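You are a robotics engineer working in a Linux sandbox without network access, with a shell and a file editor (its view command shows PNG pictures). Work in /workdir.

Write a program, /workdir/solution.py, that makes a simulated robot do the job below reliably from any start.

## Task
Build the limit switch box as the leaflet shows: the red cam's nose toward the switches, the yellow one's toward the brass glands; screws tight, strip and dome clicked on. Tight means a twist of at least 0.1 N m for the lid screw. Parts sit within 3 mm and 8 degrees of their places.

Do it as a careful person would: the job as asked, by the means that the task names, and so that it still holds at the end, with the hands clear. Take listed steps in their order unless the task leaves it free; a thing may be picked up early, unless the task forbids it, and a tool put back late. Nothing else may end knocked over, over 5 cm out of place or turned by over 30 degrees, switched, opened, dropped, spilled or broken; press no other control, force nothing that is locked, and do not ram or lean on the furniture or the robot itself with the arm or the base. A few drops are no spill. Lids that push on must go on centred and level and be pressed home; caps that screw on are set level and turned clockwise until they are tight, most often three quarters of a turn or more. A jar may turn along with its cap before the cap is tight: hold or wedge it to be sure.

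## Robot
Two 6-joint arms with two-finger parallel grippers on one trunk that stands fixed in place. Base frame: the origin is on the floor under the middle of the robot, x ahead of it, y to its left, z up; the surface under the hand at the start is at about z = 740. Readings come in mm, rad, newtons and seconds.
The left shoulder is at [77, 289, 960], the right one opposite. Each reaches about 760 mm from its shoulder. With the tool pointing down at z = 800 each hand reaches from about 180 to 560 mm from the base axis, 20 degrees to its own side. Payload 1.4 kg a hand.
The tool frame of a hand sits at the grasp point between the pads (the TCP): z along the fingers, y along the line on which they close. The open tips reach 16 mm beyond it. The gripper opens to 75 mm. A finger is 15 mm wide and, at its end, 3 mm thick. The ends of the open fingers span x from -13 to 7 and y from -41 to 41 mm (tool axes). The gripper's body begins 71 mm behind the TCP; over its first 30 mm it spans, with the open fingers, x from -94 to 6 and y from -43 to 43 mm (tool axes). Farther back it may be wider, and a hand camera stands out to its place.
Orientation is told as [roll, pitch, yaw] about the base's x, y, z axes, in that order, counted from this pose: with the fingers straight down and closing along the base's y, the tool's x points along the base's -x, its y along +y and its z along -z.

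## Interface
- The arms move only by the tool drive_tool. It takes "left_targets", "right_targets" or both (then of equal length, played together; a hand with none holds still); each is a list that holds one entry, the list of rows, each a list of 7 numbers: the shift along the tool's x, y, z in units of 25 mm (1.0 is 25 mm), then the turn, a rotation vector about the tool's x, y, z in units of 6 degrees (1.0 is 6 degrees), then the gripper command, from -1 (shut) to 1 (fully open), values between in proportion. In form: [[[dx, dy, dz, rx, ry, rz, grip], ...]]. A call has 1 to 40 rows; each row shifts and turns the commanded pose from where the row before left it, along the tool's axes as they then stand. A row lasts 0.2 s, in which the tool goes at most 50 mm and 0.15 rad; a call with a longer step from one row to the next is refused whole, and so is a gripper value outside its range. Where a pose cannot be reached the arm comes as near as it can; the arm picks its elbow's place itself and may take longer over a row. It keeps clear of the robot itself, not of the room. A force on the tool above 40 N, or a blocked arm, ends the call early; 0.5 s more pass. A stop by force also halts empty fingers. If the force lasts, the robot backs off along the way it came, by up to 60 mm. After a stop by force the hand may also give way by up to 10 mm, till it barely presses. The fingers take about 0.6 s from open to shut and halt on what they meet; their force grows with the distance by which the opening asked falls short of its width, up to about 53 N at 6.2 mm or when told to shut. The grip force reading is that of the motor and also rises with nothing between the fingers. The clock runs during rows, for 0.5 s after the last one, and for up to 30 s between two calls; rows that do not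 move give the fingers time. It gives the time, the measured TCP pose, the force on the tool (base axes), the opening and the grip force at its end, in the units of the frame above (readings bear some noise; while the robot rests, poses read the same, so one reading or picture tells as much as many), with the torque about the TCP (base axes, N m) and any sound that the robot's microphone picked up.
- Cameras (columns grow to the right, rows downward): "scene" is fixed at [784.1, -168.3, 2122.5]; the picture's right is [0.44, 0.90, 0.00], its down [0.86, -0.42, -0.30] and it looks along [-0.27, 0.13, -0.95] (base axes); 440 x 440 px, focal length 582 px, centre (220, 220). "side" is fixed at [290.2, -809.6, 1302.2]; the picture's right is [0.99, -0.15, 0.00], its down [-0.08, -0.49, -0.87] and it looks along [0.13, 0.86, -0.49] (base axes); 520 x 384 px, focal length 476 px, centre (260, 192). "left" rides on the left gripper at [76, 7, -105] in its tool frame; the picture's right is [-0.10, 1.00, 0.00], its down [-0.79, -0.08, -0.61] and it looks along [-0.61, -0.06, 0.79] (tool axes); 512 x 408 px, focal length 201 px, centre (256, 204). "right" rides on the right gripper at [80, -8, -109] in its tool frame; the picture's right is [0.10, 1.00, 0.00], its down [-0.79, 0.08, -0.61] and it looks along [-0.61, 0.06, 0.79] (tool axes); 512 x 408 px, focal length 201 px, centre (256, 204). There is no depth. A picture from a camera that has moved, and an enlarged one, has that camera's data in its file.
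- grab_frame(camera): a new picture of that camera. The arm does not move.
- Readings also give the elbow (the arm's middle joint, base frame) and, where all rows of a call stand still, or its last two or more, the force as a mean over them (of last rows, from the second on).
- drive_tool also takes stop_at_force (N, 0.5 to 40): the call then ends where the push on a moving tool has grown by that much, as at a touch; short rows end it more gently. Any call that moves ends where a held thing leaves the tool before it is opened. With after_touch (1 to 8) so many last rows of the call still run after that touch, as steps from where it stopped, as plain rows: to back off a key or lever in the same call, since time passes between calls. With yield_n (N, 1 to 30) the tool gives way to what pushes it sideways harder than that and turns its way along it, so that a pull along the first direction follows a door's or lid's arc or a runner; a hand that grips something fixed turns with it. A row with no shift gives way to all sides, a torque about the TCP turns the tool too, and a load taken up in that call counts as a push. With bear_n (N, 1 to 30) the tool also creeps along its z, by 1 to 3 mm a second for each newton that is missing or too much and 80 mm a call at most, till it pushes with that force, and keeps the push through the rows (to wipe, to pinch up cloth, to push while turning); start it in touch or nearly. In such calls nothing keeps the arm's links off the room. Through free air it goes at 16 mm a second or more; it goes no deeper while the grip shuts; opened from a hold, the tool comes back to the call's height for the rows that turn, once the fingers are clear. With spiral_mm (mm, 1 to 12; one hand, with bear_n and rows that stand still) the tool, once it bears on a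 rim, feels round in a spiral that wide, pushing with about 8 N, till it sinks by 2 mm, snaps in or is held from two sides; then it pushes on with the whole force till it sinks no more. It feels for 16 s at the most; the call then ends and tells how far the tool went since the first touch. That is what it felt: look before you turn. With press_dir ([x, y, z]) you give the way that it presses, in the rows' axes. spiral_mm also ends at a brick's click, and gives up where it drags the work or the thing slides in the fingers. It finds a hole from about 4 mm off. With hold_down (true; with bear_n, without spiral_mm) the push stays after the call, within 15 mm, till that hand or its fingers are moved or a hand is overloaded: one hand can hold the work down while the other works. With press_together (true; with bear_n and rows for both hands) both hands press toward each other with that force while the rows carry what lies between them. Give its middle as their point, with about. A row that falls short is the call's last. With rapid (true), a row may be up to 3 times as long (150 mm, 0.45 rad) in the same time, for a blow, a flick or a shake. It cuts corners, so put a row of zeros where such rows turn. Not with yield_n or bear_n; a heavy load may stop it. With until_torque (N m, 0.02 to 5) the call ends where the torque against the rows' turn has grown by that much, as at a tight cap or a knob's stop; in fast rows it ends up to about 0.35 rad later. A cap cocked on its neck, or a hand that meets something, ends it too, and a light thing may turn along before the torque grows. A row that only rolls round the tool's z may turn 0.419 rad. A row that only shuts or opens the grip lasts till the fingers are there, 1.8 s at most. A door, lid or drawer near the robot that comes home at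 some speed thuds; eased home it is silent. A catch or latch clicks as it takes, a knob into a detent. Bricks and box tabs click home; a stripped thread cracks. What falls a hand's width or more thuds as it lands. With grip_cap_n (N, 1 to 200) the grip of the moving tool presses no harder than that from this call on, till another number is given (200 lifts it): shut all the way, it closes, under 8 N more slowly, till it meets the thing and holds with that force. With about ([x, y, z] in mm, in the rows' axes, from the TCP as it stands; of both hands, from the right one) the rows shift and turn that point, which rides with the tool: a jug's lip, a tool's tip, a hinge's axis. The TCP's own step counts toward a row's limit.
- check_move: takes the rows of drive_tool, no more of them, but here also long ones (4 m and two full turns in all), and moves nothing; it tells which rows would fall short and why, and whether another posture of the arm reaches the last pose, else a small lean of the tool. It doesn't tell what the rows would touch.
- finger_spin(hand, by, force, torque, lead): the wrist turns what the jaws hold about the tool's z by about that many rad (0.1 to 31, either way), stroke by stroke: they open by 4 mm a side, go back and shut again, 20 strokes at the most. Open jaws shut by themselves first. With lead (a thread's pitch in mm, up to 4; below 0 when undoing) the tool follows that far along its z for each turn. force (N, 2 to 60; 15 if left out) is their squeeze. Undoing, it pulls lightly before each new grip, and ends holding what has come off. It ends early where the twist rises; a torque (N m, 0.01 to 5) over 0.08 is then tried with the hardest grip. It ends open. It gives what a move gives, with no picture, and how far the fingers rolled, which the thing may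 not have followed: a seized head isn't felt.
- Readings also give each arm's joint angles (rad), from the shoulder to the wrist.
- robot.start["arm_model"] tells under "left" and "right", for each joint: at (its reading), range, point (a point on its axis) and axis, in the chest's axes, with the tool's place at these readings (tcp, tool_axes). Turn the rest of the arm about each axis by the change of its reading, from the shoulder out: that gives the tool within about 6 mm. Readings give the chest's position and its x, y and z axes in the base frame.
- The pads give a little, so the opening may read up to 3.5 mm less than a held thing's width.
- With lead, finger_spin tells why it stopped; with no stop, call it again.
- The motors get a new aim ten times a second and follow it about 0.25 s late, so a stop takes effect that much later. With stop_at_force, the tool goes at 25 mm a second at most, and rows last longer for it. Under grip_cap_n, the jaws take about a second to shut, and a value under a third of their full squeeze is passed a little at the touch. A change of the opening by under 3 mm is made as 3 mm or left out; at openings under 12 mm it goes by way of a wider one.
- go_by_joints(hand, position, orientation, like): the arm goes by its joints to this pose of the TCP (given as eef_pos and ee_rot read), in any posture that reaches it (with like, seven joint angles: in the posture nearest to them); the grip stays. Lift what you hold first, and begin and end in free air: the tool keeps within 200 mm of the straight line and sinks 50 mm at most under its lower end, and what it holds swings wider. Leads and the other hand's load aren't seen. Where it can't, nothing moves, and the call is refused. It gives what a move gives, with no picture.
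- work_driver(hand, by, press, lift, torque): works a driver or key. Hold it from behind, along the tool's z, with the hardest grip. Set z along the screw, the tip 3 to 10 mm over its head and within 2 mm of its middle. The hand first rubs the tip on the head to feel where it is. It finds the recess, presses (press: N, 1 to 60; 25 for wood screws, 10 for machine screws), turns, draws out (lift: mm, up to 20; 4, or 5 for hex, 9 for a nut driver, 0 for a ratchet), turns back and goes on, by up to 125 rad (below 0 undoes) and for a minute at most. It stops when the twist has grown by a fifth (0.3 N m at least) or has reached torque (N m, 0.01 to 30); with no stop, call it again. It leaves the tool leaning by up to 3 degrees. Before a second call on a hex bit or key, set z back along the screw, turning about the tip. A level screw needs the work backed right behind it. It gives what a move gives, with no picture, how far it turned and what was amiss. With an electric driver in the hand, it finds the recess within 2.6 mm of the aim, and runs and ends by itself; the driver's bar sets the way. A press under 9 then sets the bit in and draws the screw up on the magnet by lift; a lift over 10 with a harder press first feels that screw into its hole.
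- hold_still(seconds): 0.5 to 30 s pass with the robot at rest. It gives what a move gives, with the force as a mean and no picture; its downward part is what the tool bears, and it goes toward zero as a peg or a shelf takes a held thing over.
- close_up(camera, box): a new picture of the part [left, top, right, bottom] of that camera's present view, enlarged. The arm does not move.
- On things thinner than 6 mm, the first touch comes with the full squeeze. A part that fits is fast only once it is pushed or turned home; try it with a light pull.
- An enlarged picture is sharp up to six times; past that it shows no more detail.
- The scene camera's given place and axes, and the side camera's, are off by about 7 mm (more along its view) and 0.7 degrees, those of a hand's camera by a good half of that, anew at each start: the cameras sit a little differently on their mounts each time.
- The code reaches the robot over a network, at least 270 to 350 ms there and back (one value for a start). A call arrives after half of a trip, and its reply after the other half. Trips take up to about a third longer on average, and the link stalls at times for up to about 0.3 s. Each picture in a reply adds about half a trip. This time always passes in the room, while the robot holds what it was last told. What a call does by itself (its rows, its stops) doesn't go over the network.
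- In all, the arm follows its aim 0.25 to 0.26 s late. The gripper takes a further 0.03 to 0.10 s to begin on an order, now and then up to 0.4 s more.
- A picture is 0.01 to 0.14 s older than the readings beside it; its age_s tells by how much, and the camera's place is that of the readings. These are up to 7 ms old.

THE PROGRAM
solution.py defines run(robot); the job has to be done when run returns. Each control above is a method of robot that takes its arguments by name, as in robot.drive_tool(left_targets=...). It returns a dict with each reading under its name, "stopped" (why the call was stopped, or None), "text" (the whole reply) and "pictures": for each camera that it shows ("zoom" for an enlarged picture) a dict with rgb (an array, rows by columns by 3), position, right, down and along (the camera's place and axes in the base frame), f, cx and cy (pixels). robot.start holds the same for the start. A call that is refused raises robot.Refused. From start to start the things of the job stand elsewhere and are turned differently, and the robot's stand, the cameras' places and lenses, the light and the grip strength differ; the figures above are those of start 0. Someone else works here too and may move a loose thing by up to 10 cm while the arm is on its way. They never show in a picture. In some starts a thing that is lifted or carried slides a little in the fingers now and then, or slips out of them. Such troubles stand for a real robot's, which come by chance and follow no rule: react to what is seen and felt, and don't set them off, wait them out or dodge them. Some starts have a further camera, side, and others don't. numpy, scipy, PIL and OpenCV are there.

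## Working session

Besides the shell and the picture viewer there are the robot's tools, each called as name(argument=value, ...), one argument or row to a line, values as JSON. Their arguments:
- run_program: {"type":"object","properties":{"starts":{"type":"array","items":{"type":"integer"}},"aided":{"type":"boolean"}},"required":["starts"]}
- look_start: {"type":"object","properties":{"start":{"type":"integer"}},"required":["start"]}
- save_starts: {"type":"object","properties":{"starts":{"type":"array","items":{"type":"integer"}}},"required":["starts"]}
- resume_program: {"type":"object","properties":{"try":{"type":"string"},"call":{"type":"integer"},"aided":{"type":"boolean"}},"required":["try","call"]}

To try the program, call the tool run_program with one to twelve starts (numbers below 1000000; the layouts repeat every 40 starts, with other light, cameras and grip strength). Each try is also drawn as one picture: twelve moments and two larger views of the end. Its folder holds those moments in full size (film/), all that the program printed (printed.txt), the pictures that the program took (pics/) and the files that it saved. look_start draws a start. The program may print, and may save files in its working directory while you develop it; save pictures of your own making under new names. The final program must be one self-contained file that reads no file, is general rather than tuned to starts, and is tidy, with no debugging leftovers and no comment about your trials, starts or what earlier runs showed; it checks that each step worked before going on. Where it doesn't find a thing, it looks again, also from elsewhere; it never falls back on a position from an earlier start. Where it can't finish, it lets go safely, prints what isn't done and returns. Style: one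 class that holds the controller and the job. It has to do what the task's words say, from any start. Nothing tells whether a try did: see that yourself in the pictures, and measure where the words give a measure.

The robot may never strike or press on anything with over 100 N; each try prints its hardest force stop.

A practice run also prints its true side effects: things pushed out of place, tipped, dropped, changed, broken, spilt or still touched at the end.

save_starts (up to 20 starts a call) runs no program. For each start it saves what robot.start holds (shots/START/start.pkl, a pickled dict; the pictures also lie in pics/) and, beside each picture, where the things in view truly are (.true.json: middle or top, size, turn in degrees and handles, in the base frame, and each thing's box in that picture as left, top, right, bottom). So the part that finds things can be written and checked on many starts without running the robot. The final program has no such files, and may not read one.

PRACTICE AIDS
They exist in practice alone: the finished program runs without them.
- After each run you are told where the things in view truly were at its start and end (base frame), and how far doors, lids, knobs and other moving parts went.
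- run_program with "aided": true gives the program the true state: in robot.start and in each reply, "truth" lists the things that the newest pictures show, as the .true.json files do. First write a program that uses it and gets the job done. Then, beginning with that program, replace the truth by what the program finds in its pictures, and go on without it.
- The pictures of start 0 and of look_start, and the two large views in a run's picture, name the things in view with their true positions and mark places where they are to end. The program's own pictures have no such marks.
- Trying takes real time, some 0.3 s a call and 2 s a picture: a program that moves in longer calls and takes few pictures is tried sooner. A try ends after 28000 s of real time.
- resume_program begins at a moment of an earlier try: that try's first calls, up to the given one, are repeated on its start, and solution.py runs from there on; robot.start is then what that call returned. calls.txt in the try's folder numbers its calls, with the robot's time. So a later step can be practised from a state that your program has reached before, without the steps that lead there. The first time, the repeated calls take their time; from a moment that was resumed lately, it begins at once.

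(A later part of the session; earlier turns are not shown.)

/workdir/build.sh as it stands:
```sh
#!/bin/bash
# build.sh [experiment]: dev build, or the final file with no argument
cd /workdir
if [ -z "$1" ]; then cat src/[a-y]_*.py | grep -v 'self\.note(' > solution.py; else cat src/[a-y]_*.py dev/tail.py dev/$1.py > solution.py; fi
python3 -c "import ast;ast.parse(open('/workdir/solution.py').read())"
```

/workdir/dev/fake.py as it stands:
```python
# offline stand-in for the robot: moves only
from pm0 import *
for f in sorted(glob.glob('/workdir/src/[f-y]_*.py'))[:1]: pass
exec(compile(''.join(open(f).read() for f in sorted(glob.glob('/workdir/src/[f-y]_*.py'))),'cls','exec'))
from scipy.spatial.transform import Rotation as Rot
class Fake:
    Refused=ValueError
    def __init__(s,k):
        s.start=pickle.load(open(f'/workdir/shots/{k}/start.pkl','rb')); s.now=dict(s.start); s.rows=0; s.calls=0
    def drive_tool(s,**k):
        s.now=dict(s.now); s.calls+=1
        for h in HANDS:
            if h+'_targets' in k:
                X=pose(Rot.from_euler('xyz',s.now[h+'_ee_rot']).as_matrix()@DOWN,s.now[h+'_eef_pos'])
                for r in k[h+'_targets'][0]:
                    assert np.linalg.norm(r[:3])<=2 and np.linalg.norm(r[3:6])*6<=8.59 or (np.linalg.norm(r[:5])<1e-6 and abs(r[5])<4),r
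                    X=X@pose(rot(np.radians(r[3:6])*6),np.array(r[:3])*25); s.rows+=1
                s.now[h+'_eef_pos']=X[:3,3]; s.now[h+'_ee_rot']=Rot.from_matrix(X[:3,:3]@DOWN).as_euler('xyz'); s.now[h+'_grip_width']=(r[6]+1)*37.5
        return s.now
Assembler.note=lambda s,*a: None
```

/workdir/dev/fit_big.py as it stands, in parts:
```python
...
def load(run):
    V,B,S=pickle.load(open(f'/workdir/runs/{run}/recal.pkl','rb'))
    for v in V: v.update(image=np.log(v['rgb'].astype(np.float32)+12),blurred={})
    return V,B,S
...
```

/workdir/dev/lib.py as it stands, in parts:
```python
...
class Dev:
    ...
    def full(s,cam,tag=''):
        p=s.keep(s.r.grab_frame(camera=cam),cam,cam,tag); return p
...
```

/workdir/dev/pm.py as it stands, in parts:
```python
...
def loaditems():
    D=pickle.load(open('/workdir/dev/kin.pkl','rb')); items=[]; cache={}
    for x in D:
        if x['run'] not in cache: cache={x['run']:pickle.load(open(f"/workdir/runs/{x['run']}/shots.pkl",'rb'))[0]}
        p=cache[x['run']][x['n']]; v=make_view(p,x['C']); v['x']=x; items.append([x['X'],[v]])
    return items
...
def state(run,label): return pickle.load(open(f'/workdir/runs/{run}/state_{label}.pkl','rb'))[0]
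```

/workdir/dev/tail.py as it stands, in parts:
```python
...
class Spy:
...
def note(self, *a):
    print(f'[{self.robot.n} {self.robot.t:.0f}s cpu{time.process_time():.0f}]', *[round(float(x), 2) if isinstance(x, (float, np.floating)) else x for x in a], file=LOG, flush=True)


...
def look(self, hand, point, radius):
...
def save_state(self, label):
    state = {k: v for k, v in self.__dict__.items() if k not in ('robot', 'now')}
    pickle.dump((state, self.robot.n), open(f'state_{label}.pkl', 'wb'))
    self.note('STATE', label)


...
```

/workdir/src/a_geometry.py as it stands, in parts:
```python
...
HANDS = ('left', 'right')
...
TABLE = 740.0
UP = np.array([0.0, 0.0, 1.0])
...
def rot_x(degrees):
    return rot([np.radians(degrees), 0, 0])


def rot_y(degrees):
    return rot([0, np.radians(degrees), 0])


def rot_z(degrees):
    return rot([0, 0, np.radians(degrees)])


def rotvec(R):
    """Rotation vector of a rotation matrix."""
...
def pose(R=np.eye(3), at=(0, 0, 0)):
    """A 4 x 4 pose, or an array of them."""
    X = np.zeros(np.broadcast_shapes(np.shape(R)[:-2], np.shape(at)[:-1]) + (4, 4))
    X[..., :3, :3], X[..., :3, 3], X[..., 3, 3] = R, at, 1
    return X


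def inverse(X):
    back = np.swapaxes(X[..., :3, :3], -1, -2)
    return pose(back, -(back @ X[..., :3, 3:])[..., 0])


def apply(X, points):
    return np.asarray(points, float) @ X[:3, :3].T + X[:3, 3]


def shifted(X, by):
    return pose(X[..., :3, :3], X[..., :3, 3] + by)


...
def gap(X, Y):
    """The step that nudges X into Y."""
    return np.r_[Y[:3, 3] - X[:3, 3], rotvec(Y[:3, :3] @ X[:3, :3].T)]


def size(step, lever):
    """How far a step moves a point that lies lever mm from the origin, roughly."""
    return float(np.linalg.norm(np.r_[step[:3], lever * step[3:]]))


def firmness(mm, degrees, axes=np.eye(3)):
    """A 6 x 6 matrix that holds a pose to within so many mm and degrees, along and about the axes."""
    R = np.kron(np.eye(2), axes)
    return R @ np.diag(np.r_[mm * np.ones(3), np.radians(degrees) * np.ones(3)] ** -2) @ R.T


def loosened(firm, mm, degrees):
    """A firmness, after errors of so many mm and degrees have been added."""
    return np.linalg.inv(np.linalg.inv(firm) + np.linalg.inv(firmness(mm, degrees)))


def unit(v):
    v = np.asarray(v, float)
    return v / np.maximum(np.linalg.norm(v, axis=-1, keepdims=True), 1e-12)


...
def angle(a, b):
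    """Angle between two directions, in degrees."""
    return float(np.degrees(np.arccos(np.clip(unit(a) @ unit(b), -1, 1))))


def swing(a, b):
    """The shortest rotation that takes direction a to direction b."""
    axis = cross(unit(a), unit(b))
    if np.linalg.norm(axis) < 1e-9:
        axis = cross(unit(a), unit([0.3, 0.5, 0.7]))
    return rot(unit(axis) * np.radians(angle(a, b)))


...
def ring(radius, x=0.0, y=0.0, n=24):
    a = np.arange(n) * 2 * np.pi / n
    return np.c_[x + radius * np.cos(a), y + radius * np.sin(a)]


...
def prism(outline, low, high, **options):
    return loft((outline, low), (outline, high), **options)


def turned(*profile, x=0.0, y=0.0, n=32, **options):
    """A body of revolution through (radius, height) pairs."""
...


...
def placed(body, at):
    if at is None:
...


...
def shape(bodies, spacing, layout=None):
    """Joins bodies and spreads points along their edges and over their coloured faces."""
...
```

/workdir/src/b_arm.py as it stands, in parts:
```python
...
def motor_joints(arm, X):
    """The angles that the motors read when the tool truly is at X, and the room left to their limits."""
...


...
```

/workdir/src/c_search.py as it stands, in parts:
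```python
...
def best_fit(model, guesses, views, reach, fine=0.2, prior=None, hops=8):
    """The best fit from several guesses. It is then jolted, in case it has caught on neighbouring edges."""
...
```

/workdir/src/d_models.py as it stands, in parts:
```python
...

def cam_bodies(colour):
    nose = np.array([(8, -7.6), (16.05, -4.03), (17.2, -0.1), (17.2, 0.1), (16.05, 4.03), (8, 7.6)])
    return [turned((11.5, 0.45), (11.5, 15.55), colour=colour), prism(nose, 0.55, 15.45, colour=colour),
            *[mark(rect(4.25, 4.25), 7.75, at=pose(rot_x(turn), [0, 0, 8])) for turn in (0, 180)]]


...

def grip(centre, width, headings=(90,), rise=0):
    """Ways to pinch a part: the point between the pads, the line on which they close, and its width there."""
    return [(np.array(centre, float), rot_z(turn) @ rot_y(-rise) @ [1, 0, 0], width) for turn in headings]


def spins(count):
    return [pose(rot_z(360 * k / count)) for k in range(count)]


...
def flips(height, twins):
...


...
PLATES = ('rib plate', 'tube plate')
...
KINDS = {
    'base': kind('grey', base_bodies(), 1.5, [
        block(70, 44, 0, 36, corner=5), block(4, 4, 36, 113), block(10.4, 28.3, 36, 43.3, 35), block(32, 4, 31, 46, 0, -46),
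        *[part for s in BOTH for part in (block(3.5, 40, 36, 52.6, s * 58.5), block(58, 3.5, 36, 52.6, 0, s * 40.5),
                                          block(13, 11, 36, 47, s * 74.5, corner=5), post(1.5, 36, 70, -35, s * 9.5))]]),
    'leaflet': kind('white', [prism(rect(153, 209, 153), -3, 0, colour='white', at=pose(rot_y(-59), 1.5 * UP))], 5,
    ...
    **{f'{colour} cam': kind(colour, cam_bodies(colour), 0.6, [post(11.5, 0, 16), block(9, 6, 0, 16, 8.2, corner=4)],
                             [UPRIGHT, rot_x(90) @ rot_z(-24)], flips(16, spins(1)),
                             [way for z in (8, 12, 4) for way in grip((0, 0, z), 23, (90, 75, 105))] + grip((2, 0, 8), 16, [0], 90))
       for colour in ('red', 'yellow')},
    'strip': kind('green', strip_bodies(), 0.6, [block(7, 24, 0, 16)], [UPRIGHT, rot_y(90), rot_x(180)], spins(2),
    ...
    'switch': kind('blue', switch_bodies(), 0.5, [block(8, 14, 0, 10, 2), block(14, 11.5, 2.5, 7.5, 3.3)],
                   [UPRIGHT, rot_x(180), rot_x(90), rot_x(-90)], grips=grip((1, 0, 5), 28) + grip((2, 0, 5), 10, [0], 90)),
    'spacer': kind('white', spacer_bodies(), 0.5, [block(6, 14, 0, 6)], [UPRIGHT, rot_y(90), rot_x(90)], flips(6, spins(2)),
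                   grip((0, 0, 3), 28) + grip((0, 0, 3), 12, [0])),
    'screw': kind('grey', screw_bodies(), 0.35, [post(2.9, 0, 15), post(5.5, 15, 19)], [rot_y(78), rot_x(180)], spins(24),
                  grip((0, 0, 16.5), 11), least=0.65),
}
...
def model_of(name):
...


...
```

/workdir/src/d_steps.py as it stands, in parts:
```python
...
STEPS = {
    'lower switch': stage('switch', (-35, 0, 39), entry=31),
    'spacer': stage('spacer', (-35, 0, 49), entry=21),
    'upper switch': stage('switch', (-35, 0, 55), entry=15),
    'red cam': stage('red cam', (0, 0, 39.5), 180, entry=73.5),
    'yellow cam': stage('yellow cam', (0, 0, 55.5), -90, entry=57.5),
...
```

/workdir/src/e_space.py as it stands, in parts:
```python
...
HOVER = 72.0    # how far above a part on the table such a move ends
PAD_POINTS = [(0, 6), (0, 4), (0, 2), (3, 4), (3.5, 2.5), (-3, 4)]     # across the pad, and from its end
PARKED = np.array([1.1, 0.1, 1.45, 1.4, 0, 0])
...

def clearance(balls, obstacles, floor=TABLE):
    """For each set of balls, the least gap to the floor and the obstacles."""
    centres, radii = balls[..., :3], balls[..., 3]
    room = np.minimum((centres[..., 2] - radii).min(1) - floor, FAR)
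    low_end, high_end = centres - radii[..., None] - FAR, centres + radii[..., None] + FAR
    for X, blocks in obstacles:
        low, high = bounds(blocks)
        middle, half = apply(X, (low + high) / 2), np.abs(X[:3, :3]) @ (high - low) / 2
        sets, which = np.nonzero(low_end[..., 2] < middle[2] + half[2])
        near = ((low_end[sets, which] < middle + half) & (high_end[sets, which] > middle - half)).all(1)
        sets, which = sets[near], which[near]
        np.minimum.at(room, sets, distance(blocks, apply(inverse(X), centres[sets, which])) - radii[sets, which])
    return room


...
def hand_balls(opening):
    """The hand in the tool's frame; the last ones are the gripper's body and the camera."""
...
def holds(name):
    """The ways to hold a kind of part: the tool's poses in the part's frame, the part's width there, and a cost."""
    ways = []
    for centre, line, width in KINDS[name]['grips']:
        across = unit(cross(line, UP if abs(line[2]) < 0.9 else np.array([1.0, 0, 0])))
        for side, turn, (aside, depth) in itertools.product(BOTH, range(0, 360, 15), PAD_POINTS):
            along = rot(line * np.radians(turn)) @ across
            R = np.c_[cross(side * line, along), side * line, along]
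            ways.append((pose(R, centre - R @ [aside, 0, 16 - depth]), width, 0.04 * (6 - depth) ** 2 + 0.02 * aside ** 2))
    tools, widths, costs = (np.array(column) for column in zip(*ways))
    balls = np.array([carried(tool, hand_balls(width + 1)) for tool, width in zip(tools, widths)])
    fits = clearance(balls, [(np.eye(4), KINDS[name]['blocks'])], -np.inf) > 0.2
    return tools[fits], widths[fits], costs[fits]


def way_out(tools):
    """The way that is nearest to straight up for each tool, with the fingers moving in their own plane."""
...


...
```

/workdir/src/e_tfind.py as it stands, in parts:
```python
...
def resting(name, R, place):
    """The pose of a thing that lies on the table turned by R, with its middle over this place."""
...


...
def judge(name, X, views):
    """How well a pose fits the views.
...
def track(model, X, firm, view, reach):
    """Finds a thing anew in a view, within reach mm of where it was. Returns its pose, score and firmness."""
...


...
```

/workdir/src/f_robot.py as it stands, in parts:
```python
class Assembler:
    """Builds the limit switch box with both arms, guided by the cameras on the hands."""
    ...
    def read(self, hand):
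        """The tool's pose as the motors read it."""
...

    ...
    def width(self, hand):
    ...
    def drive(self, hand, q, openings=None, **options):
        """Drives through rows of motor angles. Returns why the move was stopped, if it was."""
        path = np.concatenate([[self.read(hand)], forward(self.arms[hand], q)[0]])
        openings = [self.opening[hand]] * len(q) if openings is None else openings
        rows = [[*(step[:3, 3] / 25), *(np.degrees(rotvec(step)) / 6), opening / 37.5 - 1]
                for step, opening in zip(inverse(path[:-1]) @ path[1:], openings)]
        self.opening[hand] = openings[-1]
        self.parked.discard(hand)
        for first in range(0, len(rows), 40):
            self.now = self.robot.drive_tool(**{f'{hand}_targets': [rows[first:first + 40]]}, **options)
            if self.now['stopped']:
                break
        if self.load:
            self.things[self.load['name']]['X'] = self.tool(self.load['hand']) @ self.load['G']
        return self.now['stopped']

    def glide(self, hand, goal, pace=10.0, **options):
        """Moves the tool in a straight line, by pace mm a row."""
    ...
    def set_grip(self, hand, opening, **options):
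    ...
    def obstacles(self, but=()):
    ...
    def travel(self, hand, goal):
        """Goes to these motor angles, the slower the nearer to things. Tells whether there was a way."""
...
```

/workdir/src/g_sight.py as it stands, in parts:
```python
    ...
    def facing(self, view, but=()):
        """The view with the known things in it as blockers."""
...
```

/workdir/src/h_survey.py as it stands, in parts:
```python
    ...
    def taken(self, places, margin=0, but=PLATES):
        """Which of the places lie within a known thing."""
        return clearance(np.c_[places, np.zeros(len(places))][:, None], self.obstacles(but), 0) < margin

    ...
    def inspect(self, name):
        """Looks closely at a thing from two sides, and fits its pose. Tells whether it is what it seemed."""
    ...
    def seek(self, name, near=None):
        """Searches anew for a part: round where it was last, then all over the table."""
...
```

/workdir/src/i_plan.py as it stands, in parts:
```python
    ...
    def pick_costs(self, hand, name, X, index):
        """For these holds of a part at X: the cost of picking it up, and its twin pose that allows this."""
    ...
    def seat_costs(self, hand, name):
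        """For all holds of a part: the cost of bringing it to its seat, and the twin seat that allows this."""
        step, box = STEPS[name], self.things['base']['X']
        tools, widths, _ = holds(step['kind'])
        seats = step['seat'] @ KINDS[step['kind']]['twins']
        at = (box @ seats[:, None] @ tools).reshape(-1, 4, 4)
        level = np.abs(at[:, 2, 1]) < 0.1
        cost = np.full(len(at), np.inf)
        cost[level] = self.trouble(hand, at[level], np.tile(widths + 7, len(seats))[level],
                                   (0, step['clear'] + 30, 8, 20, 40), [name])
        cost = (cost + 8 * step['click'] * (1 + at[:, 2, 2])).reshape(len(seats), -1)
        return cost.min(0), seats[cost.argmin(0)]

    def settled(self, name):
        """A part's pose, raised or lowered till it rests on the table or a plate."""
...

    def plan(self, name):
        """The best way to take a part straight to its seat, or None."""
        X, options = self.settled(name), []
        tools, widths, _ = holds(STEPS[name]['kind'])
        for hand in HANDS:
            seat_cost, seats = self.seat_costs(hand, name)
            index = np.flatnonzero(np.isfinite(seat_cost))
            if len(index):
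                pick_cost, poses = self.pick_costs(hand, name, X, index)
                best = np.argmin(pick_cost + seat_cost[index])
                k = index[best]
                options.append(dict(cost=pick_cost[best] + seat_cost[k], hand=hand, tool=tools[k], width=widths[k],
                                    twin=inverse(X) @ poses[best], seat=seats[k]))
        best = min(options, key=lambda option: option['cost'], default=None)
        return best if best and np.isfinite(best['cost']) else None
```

```bash
cd /workdir && export OMP_NUM_THREADS=1 OPENBLAS_NUM_THREADS=1 && python3 - <<'EOF'
p='/workdir/src/d_models.py'; s=open(p).read()
s=s.replace('''def cam_bodies(colour):
    nose = np.array([(8, -7.6), (16.05, -4.03), (17.2, -0.1), (17.2, 0.1), (16.05, 4.03), (8, 7.6)])
    return [turned((11.5, 0.45), (11.5, 15.55), colour=colour), prism(nose,''','''NOSE = np.array([(8, -7.6), (16.05, -4.03), (17.2, -0.1), (17.2, 0.1), (16.05, 4.03), (8, 7.6)])


def cam_bodies(colour):
    return [turned((11.5, 0.45), (11.5, 15.55), colour=colour), prism(NOSE,''')
old=s[s.index("def grip("):s.index("def spins(")]
s=s.replace(old,'''def grip(centre, width, headings=(90,), rise=0, cost=0.0):
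    """Ways to pinch a part: the point between the pads, the line on which they close, its width there, and a cost."""
    return [(np.array(centre, float), rot_z(turn) @ rot_y(-rise) @ [1, 0, 0], width, cost) for turn in headings]


def cam_grips():
    grips = grip((2, 0, 8), 16, [0], 90, 1)
    for turn, z in itertools.product((90, 76, -76, 63, -63, 24, -24, 0), (8, 12, 4)):
        line = rot_z(turn)[:, 0]
        nose = max((NOSE @ line[:2]).max() - 11.5, 0)
        grips += grip(line * nose / 2 + z * UP, round(23 + nose), [turn], cost=0.15 * nose + 0.05 * abs(z - 8))
    return grips


''')
old=s[s.index("flips(16, spins(1)),"):s.index("       for colour in ('red'")]
s=s.replace(old,"flips(16, spins(1)), cam_grips())\n")
s=s.replace("grips=grip((1, 0, 5), 28) + grip((2, 0, 5), 10, [0], 90))","\n                   grips=grip((1, 0, 5), 28) + grip((1, 0, 7.5), 28, cost=0.5) + grip((5, 0, 5.5), 28, cost=0.5)\n                   + grip((-2, 0, 5.5), 28, cost=0.5) + grip((2, 0, 5), 10, [0], 90, 1))").replace("rot_x(-90)], \n","rot_x(-90)],\n")
s=s.replace("grip((0, 0, 3), 28) + grip((0, 0, 3), 12, [0]))","[way for z in (3.7, 2.3) for way in grip((0, 0, z), 28) + grip((0, 0, z), 12, [0], cost=1)])")
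s=s.replace("grip((0, 0, 16.5), 11), least","grip((0, 0, 16.5), 11) + grip((0, 0, 8), 5.8, cost=1), least")
open(p,'w').write(s)
p='/workdir/src/e_space.py'; s=open(p).read()
s=s.replace("for centre, line, width in KINDS","for centre, line, width, cost in KINDS")
s=s.replace("            ways.append((pose(R, centre - R @ [aside, 0, 16 - depth]), width, 0.04 * (6 - depth) ** 2 + 0.02 * aside ** 2))","            ways.append((pose(R, centre - R @ [aside, 0, 16 - depth]), width,\n                         cost + 0.04 * (6 - depth) ** 2 + 0.02 * aside ** 2))")
s=s.replace("hand_balls(width + 1)","hand_balls(width + 3)")
open(p,'w').write(s)
p='/workdir/src/i_plan.py'; s=open(p).read()
s=s.replace('''        cost = (cost + 8 * step['click'] * (1 + at[:, 2, 2])).reshape(len(seats), -1)
''','''        eye_level = at[:, 2, :3] @ unit(self.mount[hand][:3, 3] - 12 * UP)
        cost = (cost + 8 * step['click'] * (1 + at[:, 2, 2]) + 10 * np.maximum(0.65 - eye_level, 0) ** 2).reshape(len(seats), -1)
''')
old=s[s.index("    def plan(self"):]
s=s.replace(old,'''    def plan(self, name):
        """The best next move of a part: straight to its seat, or to a spot where it can be taken better."""
        X, options = self.settled(name), []
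        tools, widths, costs = holds(STEPS[name]['kind'])
        picks = {hand: self.pick_costs(hand, name, X, slice(None)) for hand in HANDS}
        seats = {hand: self.seat_costs(hand, name) for hand in HANDS}

        def option(hand, k, cost, **goal):
            return dict(cost=cost, hand=hand, tool=tools[k], width=widths[k], twin=inverse(X) @ picks[hand][1][k], **goal)

        def cheapest(cost):
            index = np.argsort(cost + self.dice.uniform(0, 1.5, len(cost)))[:60]
            return index[np.isfinite(cost[index])]

        for hand in HANDS:
            cost = picks[hand][0] + seats[hand][0]
            options.append(option(hand, cost.argmin(), cost.min(), seat=seats[hand][1][cost.argmin()]))
        takes = {hand: cheapest(picks[hand][0]) for hand in HANDS}
        gives = {hand: cheapest(seats[hand][0] + costs) for hand in HANDS}
        for put, lying, cost in self.stopovers(name):
            least = min(option['cost'] for option in options)
            onward = np.inf if least > REGRIP + cost else -1
            for hand, index in gives.items():
                if len(index) and onward > 0:
                    onward = min(onward, (self.pick_costs(hand, name, lying, index)[0] + seats[hand][0][index]).min())
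            onward = min(onward, 30 + 10 * (1 - abs(lying[2, :3] @ KINDS[STEPS[name]['kind']]['rests'][0][2])))
            for hand, index in takes.items():
                if len(index) and 0 < onward < least - REGRIP - cost:
                    put_cost, poses = self.pick_costs(hand, name, put, index)
                    total = 0.5 * (picks[hand][0][index] + put_cost) + onward + REGRIP + cost
                    options.append(option(hand, index[total.argmin()], total.min(), put=poses[total.argmin()]))
        best = min(options, key=lambda option: option['cost'])
        if not np.isfinite(best['cost']):
            raise RuntimeError(f'no grip reaches the {name}')
        return best

    def stopovers(self, name):
        """Poses on free spots at which a part could be let go: each with how it will then lie, and a cost."""
        kind_ = STEPS[name]['kind']
        radius = model_of(kind_)['radius']
        grid = np.array([(x, y, TABLE + 4) for x in range(290, 480, 15) for y in range(-400, 401, 15)], float)
        rims = grid[:, None] + np.c_[ring(radius + 10, n=8), np.zeros(8)]
        on_plate = self.taken(rims.reshape(-1, 3), but=[other for other in self.things if other not in PLATES]).reshape(-1, 8)
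        grid[:, 2] = TABLE + 8 * on_plate.all(1)
        rims = np.concatenate([rims[..., :2], np.broadcast_to(grid[:, None, 2:], (len(grid), 8, 1)) + 4], -1)
        free = ~self.taken(rims.reshape(-1, 3), 3, [name]).reshape(-1, 8).any(1) & ~self.taken(grid + 4 * UP, radius + 22, [name, *PLATES])
        merit = np.where(free, self.dice.uniform(0, 20, len(grid)) - 0.3 * np.abs(grid[:, 0] - 360), -np.inf)
        spots = []
        for y in (0, 170, -170, 0, 330, -330):
            best = np.argmax(merit - 0.5 * np.abs(grid[:, 1] - y))
            if np.isfinite(merit[best]):
                spots.append(grid[best])
            merit[np.linalg.norm(grid - grid[best], axis=1) < 60] = -np.inf
        usual, *others = KINDS[kind_]['rests']
        ways = [(usual, usual, 0)]
        if abs(self.things[name]['X'][2, :3] @ usual[2]) < 0.8:
            ways += [(lean @ usual, usual, 3) for turn in (22, -22) for lean in (rot_x(turn), rot_y(turn))]
        ways += [(rest, rest, 5) for rest in others]
        for (R, rest, cost), spot, turn in itertools.product(ways, spots, range(0, 360, 45)):
            spin = rot_z(turn + self.dice.uniform(0, 45))
            yield *(shifted(resting(kind_, spin @ way, spot), (spot[2] - TABLE + 0.5) * UP) for way in (R, rest)), cost
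''')
open(p,'w').write(s)
p='/workdir/src/e_space.py'; s=open(p).read()
s=s.replace("PAD_POINTS =","REGRIP = 4.0    # the cost of putting a part down to take it anew\nPAD_POINTS =")
s=s.replace('''def clearance(balls, obstacles, floor=TABLE):''','''def clearance(balls, obstacles, floor=TABLE):''')
open(p,'w').write(s)
p='/workdir/src/h_survey.py'; s=open(p).read()
s=s.replace("clearance(np.c_[places, np.zeros(len(places))][:, None], self.obstacles(but), 0) < margin","clearance(np.c_[places, np.full(len(places), margin)][:, None], self.obstacles(but), 0) < 0")
open(p,'w').write(s)
EOF
cat > dev/t_plan.py <<'EOF'
import sys; sys.path.insert(0,'/workdir/dev')
from pm import *
from fake import Assembler, Fake
for run in sys.argv[1:]:
    s=int(run[9:]); a=Assembler(Fake(s%40)); S=state(run,'survey'); a.__dict__.update(S); out=''
    for n in STEPS:
        if n not in a.things: continue
        out+=f' |{n}:'; t0=time.time()
        for k in range(4):
            try: p=a.plan(n)
            except RuntimeError as e: out+=' NONE'; break
            if 'seat' in p: T=p['seat']@p['tool']; out+=f" {p['hand'][0]} {p['cost']:.1f} w{p['width']:.0f} t{angle(T[:3,2],-UP)*np.sign(T[2,0]):.0f}"; break
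            out+=f" {p['hand'][0]}-put({p['cost']:.0f})"; Y=p['put']; K=KINDS[STEPS[n]['kind']]
            R=min((swing(Y[:3,:3]@tw[:3,:3]@r[2],UP) for r in K['rests'] for tw in K['twins']),key=lambda R:np.linalg.norm(rotvec(R)))
            a.things[n]['X']=pose(R@Y[:3,:3],Y[:3,3])
        if time.time()-t0>4: out+=f' {time.time()-t0:.0f}s'
        a.things[n]['X']=a.things['base']['X']@STEPS[n]['seat']
    print(s,out)
EOF
python3 dev/t_plan.py 012_start{0,6,15} & python3 dev/t_plan.py 012_start{17,33,10}; wait
```

```text
17  |lower switch: l 2.9 w28 t-30 |spacer: r 1.7 w28 t0 |upper switch: l 1.5 w28 t-0 |red cam: l 0.6 w23 t-15 |yellow cam: l-put(10) l 1.3 w28 t-15 12s |strip: r 1.5 w48 t-0 |lid: r 0.3 w55 t-15 |first screw: r 3.1 w11 t45 |second screw: r 3.3 w11 t45 |drum: r 0.5 w38 t-15 |dome: r 0.0 w49 t-0
33  |lower switch: l 3.8 w28 t-30 |spacer: l-put(36) l-put(36) l-put(36) l-put(36) 9s |upper switch: l 4.7 w28 t-45 |red cam: r 4.1 w23 t-45 |yellow cam: l-put(7) r 2.8 w23 t-30 |strip: r 7.1 w48 t-45 |lid: r 2.8 w55 t-30 |first screw: r-put(35) r-put(35) r-put(35) r-put(35) 9s |second screw: r-put(8) r 3.1 w11 t45 |drum: r 1.8 w38 t-30
10  |lower switch: r 3.0 w28 t-30 |spacer: r 2.1 w28 t-0 |red cam: r 1.8 w23 t-15 |yellow cam: r 3.4 w23 t-30 |strip: r 2.0 w48 t-15 |lid: r 1.4 w55 t-30 |first screw: r 3.6 w11 t60 |second screw: r-put(8) r 2.9 w11 t45 |drum: r 0.7 w38 t15 |dome: r 0.7 w49 t15
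0  |lower switch: l 5.1 w28 t-45 |spacer: l 1.8 w28 t0 |upper switch: l 1.1 w28 t-0 |red cam: l 2.4 w23 t0 |yellow cam: l 1.5 w23 t-15 |strip: l 1.6 w48 t-15 |lid: r 3.6 w55 t-45 |first screw: r 3.9 w11 t45 |second screw: NONE |drum: l 0.8 w38 t15 |dome: l 0.7 w49 t15
6  |lower switch: l-put(6) r 0.9 w28 t-0 |spacer: NONE |upper switch: l-put(7) r 1.2 w28 t0 |red cam: r 1.5 w23 t-0 |strip: l-put(5) r 0.9 w48 t0 |lid: r 1.3 w55 t-30 |first screw: r-put(7) r 2.9 w11 t45 4s |second screw: r 4.0 w11 t60 |drum: r 0.2 w38 t0 |dome: r 0.0 w49 t0
15  |lower switch: l 3.0 w28 t15 |spacer: NONE |upper switch: l 1.0 w28 t0 |red cam: l 0.5 w23 t0 |yellow cam: l 1.1 w29 t-0 |strip: NONE 6s |lid: l 0.2 w55 t0 |first screw: l-put(19) l-put(8) l 2.8 w11 t30 11s |second screw: r-put(48) r-put(48) r-put(48) r-put(48) 57s |drum: l 0.2 w38 t0 |dome: r-put(4) l 0.0 w49 t0 14s
```

```bash
cd /workdir && export OMP_NUM_THREADS=1 OPENBLAS_NUM_THREADS=1 && cat > src/j_handle.py <<'EOF'

    # ------------------------------------------------------------ picking up and letting go

    def reach(self, hand, goal, within=0.7, pace=10.0):
        """Glides through free air to the goal, and makes up for the joints' lag."""
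        for _ in range(3):
            stopped = self.glide(hand, goal, pace)
            miss = size(gap(self.tool(hand), goal), 40)
            if stopped or miss > 12:
                raise RuntimeError(f'the {hand} hand did not get where it should: {stopped}')
            if miss < within:
                break

    def watch(self, hand, name, reach):
        """Takes a new look at a part that lies on the table."""
        thing = self.things[name]
        model = model_of(thing['kind'])
        view = self.facing(self.look(hand, apply(thing['X'], model['middle']), model['radius'] + reach + 4), [name])
        X, _, firm = track(model, thing['X'], loosened(thing['firm'], 0.2 * reach, 0.1 * reach), view, reach)
        quality = judge(thing['kind'], X, [view])[0]
        self.note('watch', name, quality, np.degrees(np.linalg.norm(gap(thing['X'], X)[3:])), gap(thing['X'], X)[:3])
        if quality < KINDS[thing['kind']]['least'] - 0.12:
            raise RuntimeError(f'the {name} is not where it was')
        thing.update(X=X, firm=firm)

    def pick(self, name, plan):
        hand, thing = plan['hand'], self.things[name]
        thing['X'] = thing['X'] @ plan['twin']

        def above(rise):
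            tool = thing['X'] @ plan['tool']
            return shifted(tool, rise * way_out(tool))

        if not self.travel(hand, motor_joints(self.arms[hand], above(HOVER))[0]):
            raise RuntimeError(f'no way to the {name}')
        self.set_grip(hand, plan['width'] + 11)
        self.watch(hand, name, 12)
        for rise in (30, 9):
            self.reach(hand, above(rise), 1.5)
            self.watch(hand, name, 4)
        self.reach(hand, above(0), pace=4)
        self.set_grip(hand, 0, grip_cap_n=KINDS[thing['kind']]['squeeze'])
        self.note('grip', name, self.width(hand), plan['width'], self.now[f'{hand}_grip_force'], gap(self.tool(hand), above(0))[:3])
        if not -4.5 < self.width(hand) - plan['width'] < 2:
            raise RuntimeError(f'the fingers missed the {name}')
        self.load = dict(hand=hand, name=name, G=inverse(plan['tool']), width=self.width(hand))
        self.glide(hand, shifted(self.tool(hand), 12 * UP), 4)
        self.reach(hand, shifted(self.tool(hand), (HOVER - 12) * UP), 5, 15)
        self.watch_load()

    def watch_load(self):
        """Sees how the part sits in the fingers. Returns the view."""
        hand, name = self.load['hand'], self.load['name']
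        kind_ = self.things[name]['kind']
        model = model_of(kind_)
        view = self.look(hand, apply(self.things[name]['X'], model['middle']), model['radius'] + 12)
        before = view['tool'] @ self.load['G']
        X = track(model, before, firmness([3, 0.7, 3], [2, 8, 2], view['tool'][:3, :3]), self.facing(view, [name]), 5)[0]
        quality = judge(kind_, X, [self.facing(view, [name])])[0]
        self.note('load', name, quality, gap(self.load['G'], inverse(view['tool']) @ X) * [1, 1, 1, 57, 57, 57])
        if quality > KINDS[kind_]['least'] - 0.15:
            self.load['G'], self.things[name]['X'] = inverse(view['tool']) @ X, X
        return view

    def let_go(self, width, rise):
        """Opens the fingers a little, and draws them up from the part."""
        hand, self.load = self.load['hand'], None
        self.set_grip(hand, width + 7)
        tool = self.tool(hand)
        self.glide(hand, shifted(tool, 14 * way_out(tool)), 4)
        self.reach(hand, shifted(tool, rise * way_out(tool)), 5, 15)

    def put_down(self, name, plan):
        """Sets the part down on a free spot."""
        hand = plan['hand']
        if not self.travel(hand, motor_joints(self.arms[hand], shifted(plan['put'] @ inverse(self.load['G']), HOVER * UP))[0]):
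            raise RuntimeError(f'no way to put the {name} down')
        self.watch_load()
        tool = plan['put'] @ inverse(self.load['G'])
        self.reach(hand, shifted(tool, 8 * UP), 1.5)
        self.lower(hand, 13)
        self.let_go(plan['width'], HOVER)

    def lower(self, hand, depth):
        """Lowers the hand by up to depth mm, till it meets something. Returns how far it went."""
        start = self.tool(hand)
        for asked in np.arange(2, depth + 1, 2):
            self.glide(hand, shifted(self.tool(hand), -2 * UP))
            gone = start[2, 3] - self.tool(hand)[2, 3]
            self.note('lower', asked, gone, self.now[f'{hand}_ft_force'])
            if asked - gone > 2.8:
                self.glide(hand, shifted(self.tool(hand), (asked - gone - 0.5) * UP))
                break
        return gone

    # ------------------------------------------------------------ fitting a part

    def fitted(self):
        return ['base', *(name for name, thing in self.things.items() if 'seat' in thing)]

    def move_box(self, X):
        self.things['base']['X'] = X
        for name in self.fitted()[1:]:
            self.things[name]['X'] = X @ self.things[name]['seat']

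    def watch_box(self, hand, reach, *more):
        """Takes a new look at the box as far as it is built."""
        before, names = self.things['base']['X'], self.fitted()
        model = box_model(tuple((self.things[name]['kind'], *self.things[name]['seat'].ravel()) for name in names[1:]))
        views = [self.facing(view, names) for view in (self.look(hand, apply(before, 55 * UP), 92 + reach), *more)]
        prior = before, firmness(0.4 * reach, 0.15 * reach)
        X, score, H = best_fit(model, [before], views, reach, 0.25, prior, 3 if reach > 4 else 0)
        self.note('box', score, gap(before, X) * [1, 1, 1, 57, 57, 57], np.sqrt(np.diag(np.linalg.inv(H + prior[1])))[:3])
        if score > 0.3:
            self.move_box(X)
        return score > 0.3

    def offset(self, name, seat, reach=3):
        """Looks how far the part in the hand is from its seat: a shift and a turn, in the box's axes."""
        self.watch_box(self.load['hand'], reach, self.watch_load())
        off = gap(seat, inverse(self.things['base']['X']) @ self.things[name]['X'])
        self.note('OFFSET', off * [1, 1, 1, 57, 57, 57], self.now[f"{self.load['hand']}_ft_force"])
        return off

    def over(self, seat, height):
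        """The tool's pose at which the part in the hand is this high above its seat."""
        return self.things['base']['X'] @ shifted(seat, height * UP) @ inverse(self.load['G'])

    def align(self, name, seat, height):
        hand = self.load['hand']
        for _ in range(8):
            self.glide(hand, self.over(seat, height), 6)
            off = self.offset(name, seat)
            if np.hypot(*off[:2]) < 0.4 and abs(off[2] - height) < 1.2 and np.linalg.norm(off[3:]) < np.radians(1.0):
                break

    def insert(self, name, plan):
        """Brings the part over its seat and down its guides."""
        hand, step, seat = plan['hand'], STEPS[name], plan['seat']
        if not self.travel(hand, motor_joints(self.arms[hand], self.over(seat, step['clear'] + 30))[0]):
            raise RuntimeError(f'no way to the seat of the {name}')
        self.offset(name, seat, 8)
        self.reach(hand, self.over(seat, step['clear'] + 10), 1.5)
        self.offset(name, seat)
        for _ in range(4):
            self.align(name, seat, step['entry'] + 3)
            height = max(step['entry'] - 5, 0)
            for _ in range(10):
                self.glide(hand, self.over(seat, height - 0.5), 3)
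                found = self.offset(name, seat)[2]
                if found > height + 2.5 or found < 1.2:
                    break
                height = max(found - 16, 0)
            if found < 2.5 or step['click']:
                return
            self.glide(hand, shifted(self.tool(hand), (found - height) * UP))
        raise RuntimeError(f'the {name} did not go down')
EOF
cat >> src/d_models.py <<'EOF'


@functools.lru_cache(2)
def box_model(parts):
    """The base with these parts on it, each told by its kind and the 16 numbers of its seat."""
    bodies = [placed(body, np.reshape(seat, (4, 4))) for name, *seat in parts for body in KINDS[name]['bodies']]
    return shape(KINDS['base']['bodies'] + bodies, 1.2)
EOF
python3 - <<'EOF'
p='/workdir/src/f_robot.py'; s=open(p).read()
s=s.replace("rows = [[*(step[:3, 3] / 25), *(np.degrees(rotvec(step)) / 6), opening / 37.5 - 1]","rows = [np.round([*(step[:3, 3] / 25), *(np.degrees(rotvec(step)) / 6), opening / 37.5 - 1], 5).tolist()")
open(p,'w').write(s)
p='/workdir/dev/tail.py'; s=open(p).read()
s+='''

def restore(robot, path):
    a = Assembler.__new__(Assembler); a.__dict__.update(pickle.load(open(path, 'rb'))[0]); a.robot, a.now = robot, robot.start
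    return a
'''
open(p,'w').write(s)
EOF
cat > dev/exp3.py <<'EOF'


def run(robot):
    robot = Spy(robot); a = restore(robot, '/workdir/runs/012_start17/state_survey.pkl')
    try:
        for name in list(STEPS)[:5]:
            a.tag = name
            for k in range(3):
                p = a.plan(name); a.note('PLAN', name, p['hand'], p['cost'], 'put' in p)
                a.pick(name, p)
                if 'seat' in p: break
                a.put_down(name, p)
                if not a.inspect(name): a.seek(name, p['put'][:3, 3])
            a.insert(name, p); a.let_go(p['width'], STEPS[name]['clear'] + 30)
            a.things[name]['seat'] = p['seat']; a.move_box(a.things['base']['X']); save_state(a, name.replace(' ', '_'))
    except Exception:
        a.note(traceback.format_exc()); print('FAILED')
EOF
./build.sh exp3; tail -3 runs/012_start17/calls.txt | cut -c1-150
```

```text
163 382.8 s close_up
164 388.6 s drive_tool
165 388.9 s close_up
```

resume_program(
  try="012_start17",
  call=165,
  aided=true,
)

```text
start 17: the program ran to its end; ended at 507 s after 126 calls; force stops 0; side effects: sb switch0 is still touched; picture: runs/013_start17/film.png
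truly, at the start (base frame, mm): switch box base middle [361.0, -59.0, 796.0], turned -90.0 degrees; micro switch middle [361.0, 192.0, 756.0], turned -90.0 degrees; micro switch middle [382.0, 122.0, 753.0], turned -77.0 degrees; switch spacer middle [268.0, 19.0, 743.0], turned -84.0 degrees; red cam middle [240.0, 257.0, 748.0], turned 65.0 degrees; yellow cam middle [490.0, 276.0, 750.0], turned 104.0 degrees; switch box lid middle [466.0, -313.0, 777.0], turned -22.0 degrees; beacon drum middle [524.0, -143.0, 752.0], turned -148.0 degrees; terminal strip middle [412.0, -192.0, 748.0], turned -120.0 degrees; lid screw middle [438.0, -12.0, 744.0], turned 139.0 degrees; lid screw middle [479.0, -201.0, 744.0], turned 94.0 degrees; clear dome middle [246.0, -365.0, 755.0], turned 134.0 degrees; electric cross screwdriver middle [535.0, 163.0, 899.0], turned -91.0 degrees; way bar (green end pushed in: it drives in; red: o middle [531.0, 163.0, 848.0], slid to 5.0 (shut -5.0, open 5.0); electric cross screwdriver shaft middle [536.0, 163.0, 795.0], turned to 0.0 degrees (shut 0.0, open 360.0); leaflet middle [727.0, -102.0, 873.0], turned -102.0 degrees
truly, at the end (base frame, mm): switch box base middle [361.0, -59.0, 796.0], turned -90.0 degrees; micro switch middle [365.0, -29.0, 814.0], turned -90.0 degrees; micro switch middle [382.0, 122.0, 753.0], turned -77.0 degrees; switch spacer middle [268.0, 19.0, 743.0], turned -84.0 degrees; red cam middle [240.0, 257.0, 748.0], turned 65.0 degrees; yellow cam middle [490.0, 276.0, 750.0], turned 104.0 degrees; switch box lid middle [466.0, -313.0, 777.0], turned -22.0 degrees; beacon drum middle [524.0, -143.0, 752.0], turned -148.0 degrees; terminal strip middle [412.0, -192.0, 748.0], turned -120.0 degrees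; lid screw middle [438.0, -12.0, 744.0], turned 139.0 degrees; lid screw middle [479.0, -201.0, 744.0], turned 94.0 degrees; clear dome middle [246.0, -365.0, 755.0], turned 134.0 degrees; way bar (green end pushed in: it drives in; red: o middle [531.0, 163.0, 848.0], slid to 5.0 (shut -5.0, open 5.0); electric cross screwdriver shaft middle [536.0, 163.0, 795.0], turned to 0.0 degrees (shut 0.0, open 360.0); electric cross screwdriver middle [535.0, 163.0, 899.0], turned -91.0 degrees; leaflet middle [727.0, -102.0, 873.0], turned -102.0 degrees
truly, parts that move: way bar (green end pushed in: it drives in; red: o slides from -5 (shut) to 5 (open) mm: 5 at the start, 5 to 5 on the way, 5 at the end; electric cross screwdriver shaft turns from 0 (shut) to 360 (open) degrees: 0 at the start, 0 to 0 on the way, 0 at the end
FAILED
```

```bash
cd /workdir && head -60 runs/013_start17/log.txt | cut -c1-150 | sed 's/ cpu[0-9]*//; s/  */ /g'; tail -3 runs/013_start17/log.txt
```

```text
[0 0s] PLAN lower switch left 2.95 False
[4 401s] watch lower switch 1.23 0.78 [-2.11 -2.59 -5.99]
[6 404s] watch lower switch 1.22 0.59 [ 0.24 -0.31 -0.61]
[8 406s] watch lower switch 1.12 0.52 [ 0.61 0.82 -0.05]
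 [12] drive_tool {'grip_cap_n': 30} None 
[12 412s] grip lower switch 27.3 28 30.5 [-0.32 -0.27 0.58]
[15 416s] load lower switch 1.02 [ 0.7 -0.01 -0.48 -0.27 -0.26 0.3 ]
[17 419s] load lower switch 1.04 [ 0.04 -0.01 -0.04 0.08 0.1 0.11]
[18 419s] box 0.69 [-0.75 -1.87 -0.84 -0.5 0.21 -0.18] [0.08 0.2 0.14]
[18 419s] OFFSET [-2.79 -1.02 65.46 -0.04 0.83 -0.27] [-1.9, 1.3, 0.2]
[22 424s] load lower switch 1.06 [-0.11 0. 0.11 -0.11 -0.23 0.01]
[23 424s] box 0.71 [ 0.5 0.3 -0.2 0.06 0.06 0.17] [0.07 0.19 0.1 ]
[23 424s] OFFSET [ 0.51 -0.59 40.78 0.07 -0.32 0.02] [-1.2, 0.3, -0.3]
[25 427s] load lower switch 1.07 [ 0.05 -0.03 -0.05 0.2 0.17 -0.05]
[26 427s] box 0.7 [ 0.18 0.29 0.07 0.02 -0.01 0.01] [0.07 0.2 0.1 ]
[26 427s] OFFSET [ 0.85 0.6 35.96 -0.08 -0.02 0.03] [-2.8, 2.9, -0.4]
[28 429s] load lower switch 1.06 [ 0.04 0.02 -0.05 -0.05 0.02 0.07]
[29 429s] box 0.72 [ 0.32 0.2 0.01 -0.02 -0.01 0.05] [0.07 0.2 0.1 ]
[29 429s] OFFSET [ 0.97 0.69 34.71 -0.03 0.05 -0.03] [0.4, 0.4, 0.2]
[31 431s] load lower switch 1.05 [-0.04 -0.01 0.06 0.03 -0.05 -0.03]
[32 431s] box 0.71 [ 0.02 -0.24 -0. -0.01 -0.01 0.01] [0.07 0.2 0.1 ]
[32 431s] OFFSET [-0.39 -0.86 32.45 -0.27 0.15 -0.02] [1.7, -1.7, 0.0]
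[34 434s] load lower switch 1.05 [-0.04 -0. 0.06 -0. -0.04 -0.03]
[35 434s] box 0.71 [-0.32 -0.08 0.07 -0.04 0. -0.03] [0.08 0.19 0.09]
[35 434s] OFFSET [-0.79 -0.71 31.13 -0.24 -0. 0.02] [0.0, 1.0, -1.4]
[37 436s] load lower switch 1.05 [ 0.05 -0. -0.07 0.06 0.03 0.01]
[38 436s] box 0.71 [0.41 0.31 0.04 0. 0.01 0.05] [0.07 0.2 0.1 ]
[38 436s] OFFSET [-0.91 -0.68 32.82 -0.45 0.15 -0.01] [-0.7, 0.7, -0.5]
[40 438s] load lower switch 1.07 [ 0.04 0.02 -0.06 -0.11 0.09 -0. ]
[41 438s] box 0.71 [-0.68 -0.5 0.18 -0. -0.03 -0.1 ] [0.07 0.2 0.1 ]
[41 438s] OFFSET [ 0.44 1.07 34.93 0.16 -0.15 0.05] [1.3, -0.5, 0.0]
[43 440s] load lower switch 1.06 [ 0.01 0. -0.02 -0. -0.02 -0.01]
[44 440s] box 0.72 [-0.08 0.03 -0.08 0.04 0.01 -0.01] [0.07 0.2 0.1 ]
[44 440s] OFFSET [-0.38 -0.15 34.52 -0.14 -0.11 0.44] [-1.5, 0.1, -0.2]
[46 442s] load lower switch 1.06 [-0. -0.01 0. 0.05 -0.01 0.02]
[47 442s] box 0.7 [ 0.03 -0.39 0.13 -0.01 0. -0.04] [0.07 0.2 0.1 ]
[47 442s] OFFSET [-0.39 0.24 34.53 0.04 -0.11 0.02] [0.6, 0.1, -1.2]
[49 445s] load lower switch 1.07 [-0.03 -0.01 0.05 -0.05 -0. -0.01]
[50 445s] box 0.7 [-0.3 0.06 -0.32 -0. 0.01 -0.02] [0.08 0.2 0.09]
[50 445s] OFFSET [ 1.8 2.5 31.11 0.49 -0.44 0.05] [0.9, 0.3, 0.4]
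[53 448s] load lower switch 1.05 [ 0. 0.01 0. 0.01 -0.06 -0.04]
[54 448s] box 0.71 [-0.25 -0.25 0.09 -0.01 -0. -0.05] [0.07 0.2 0.09]
[54 448s] OFFSET [-0.48 -0.18 31.86 -0.22 0.04 0.12] [-0.5, -1.0, -0.5]
[56 451s] load lower switch 1.04 [ 0.03 -0. -0.04 0.03 0.02 -0.01]
[57 451s] box 0.7 [-0.35 -0.16 0.13 0.01 -0.01 -0.03] [0.07 0.2 0.1 ]
[57 451s] OFFSET [-0.43 -0.19 33.95 -0.31 0.08 0.16] [0.1, -0.2, -1.1]
[59 453s] load lower switch 1.06 [-0.02 0. 0.02 -0.04 0.04 0.02]
[60 453s] box 0.7 [ 0.19 -0.26 0.14 -0.04 -0. -0.02] [0.07 0.19 0.1 ]
[60 453s] OFFSET [ 1.25 -0.62 35.41 -0.06 0.13 -0.18] [-0.2, 0.8, -0.4]
[62 455s] load lower switch 1.06 [ 0.01 0. -0.02 -0.03 0.05 0.03]
[63 455s] box 0.59 [-0.1 0.04 -0.41 -0.07 0.04 -0.05] [0.08 0.2 0.1 ]
[63 455s] OFFSET [ 2.13 0.04 35.63 0.32 0.06 -0.09] [3.4, -3.5, -0.6]
[65 458s] load lower switch 1.06 [-0.05 -0. 0.06 -0.01 -0.01 -0.03]
[66 458s] box 0.7 [1.29 1.39 0.42 0.07 0. 0.28] [0.07 0.19 0.1 ]
[66 458s] OFFSET [ 2.14 -1.48 35.7 -0.14 -0.14 -0.31] [2.8, -2.5, -0.5]
[68 460s] load lower switch 1.05 [ 0.09 0.01 -0.12 0.05 -0.02 -0. ]
[69 460s] box 0.71 [ 0.42 0.19 -0.28 0.05 -0.02 0.09] [0.07 0.2 0.1 ]
[69 460s] OFFSET [ 1.17 -1.41 33.04 -0.14 -0.38 -0.02] [0.3, -0.8, 0.0]
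[71 462s] load lower switch 1.06 [-0.07 -0.02 0.1 0.05 -0.07 0.01]
[72 462s] box 0.71 [ 0.19 0.13 -0.06 0.01 -0.03 -0.03] [0.08 0.2 0.1 ]
    raise RuntimeError(f'the {name} did not go down')
RuntimeError: the lower switch did not go down
```

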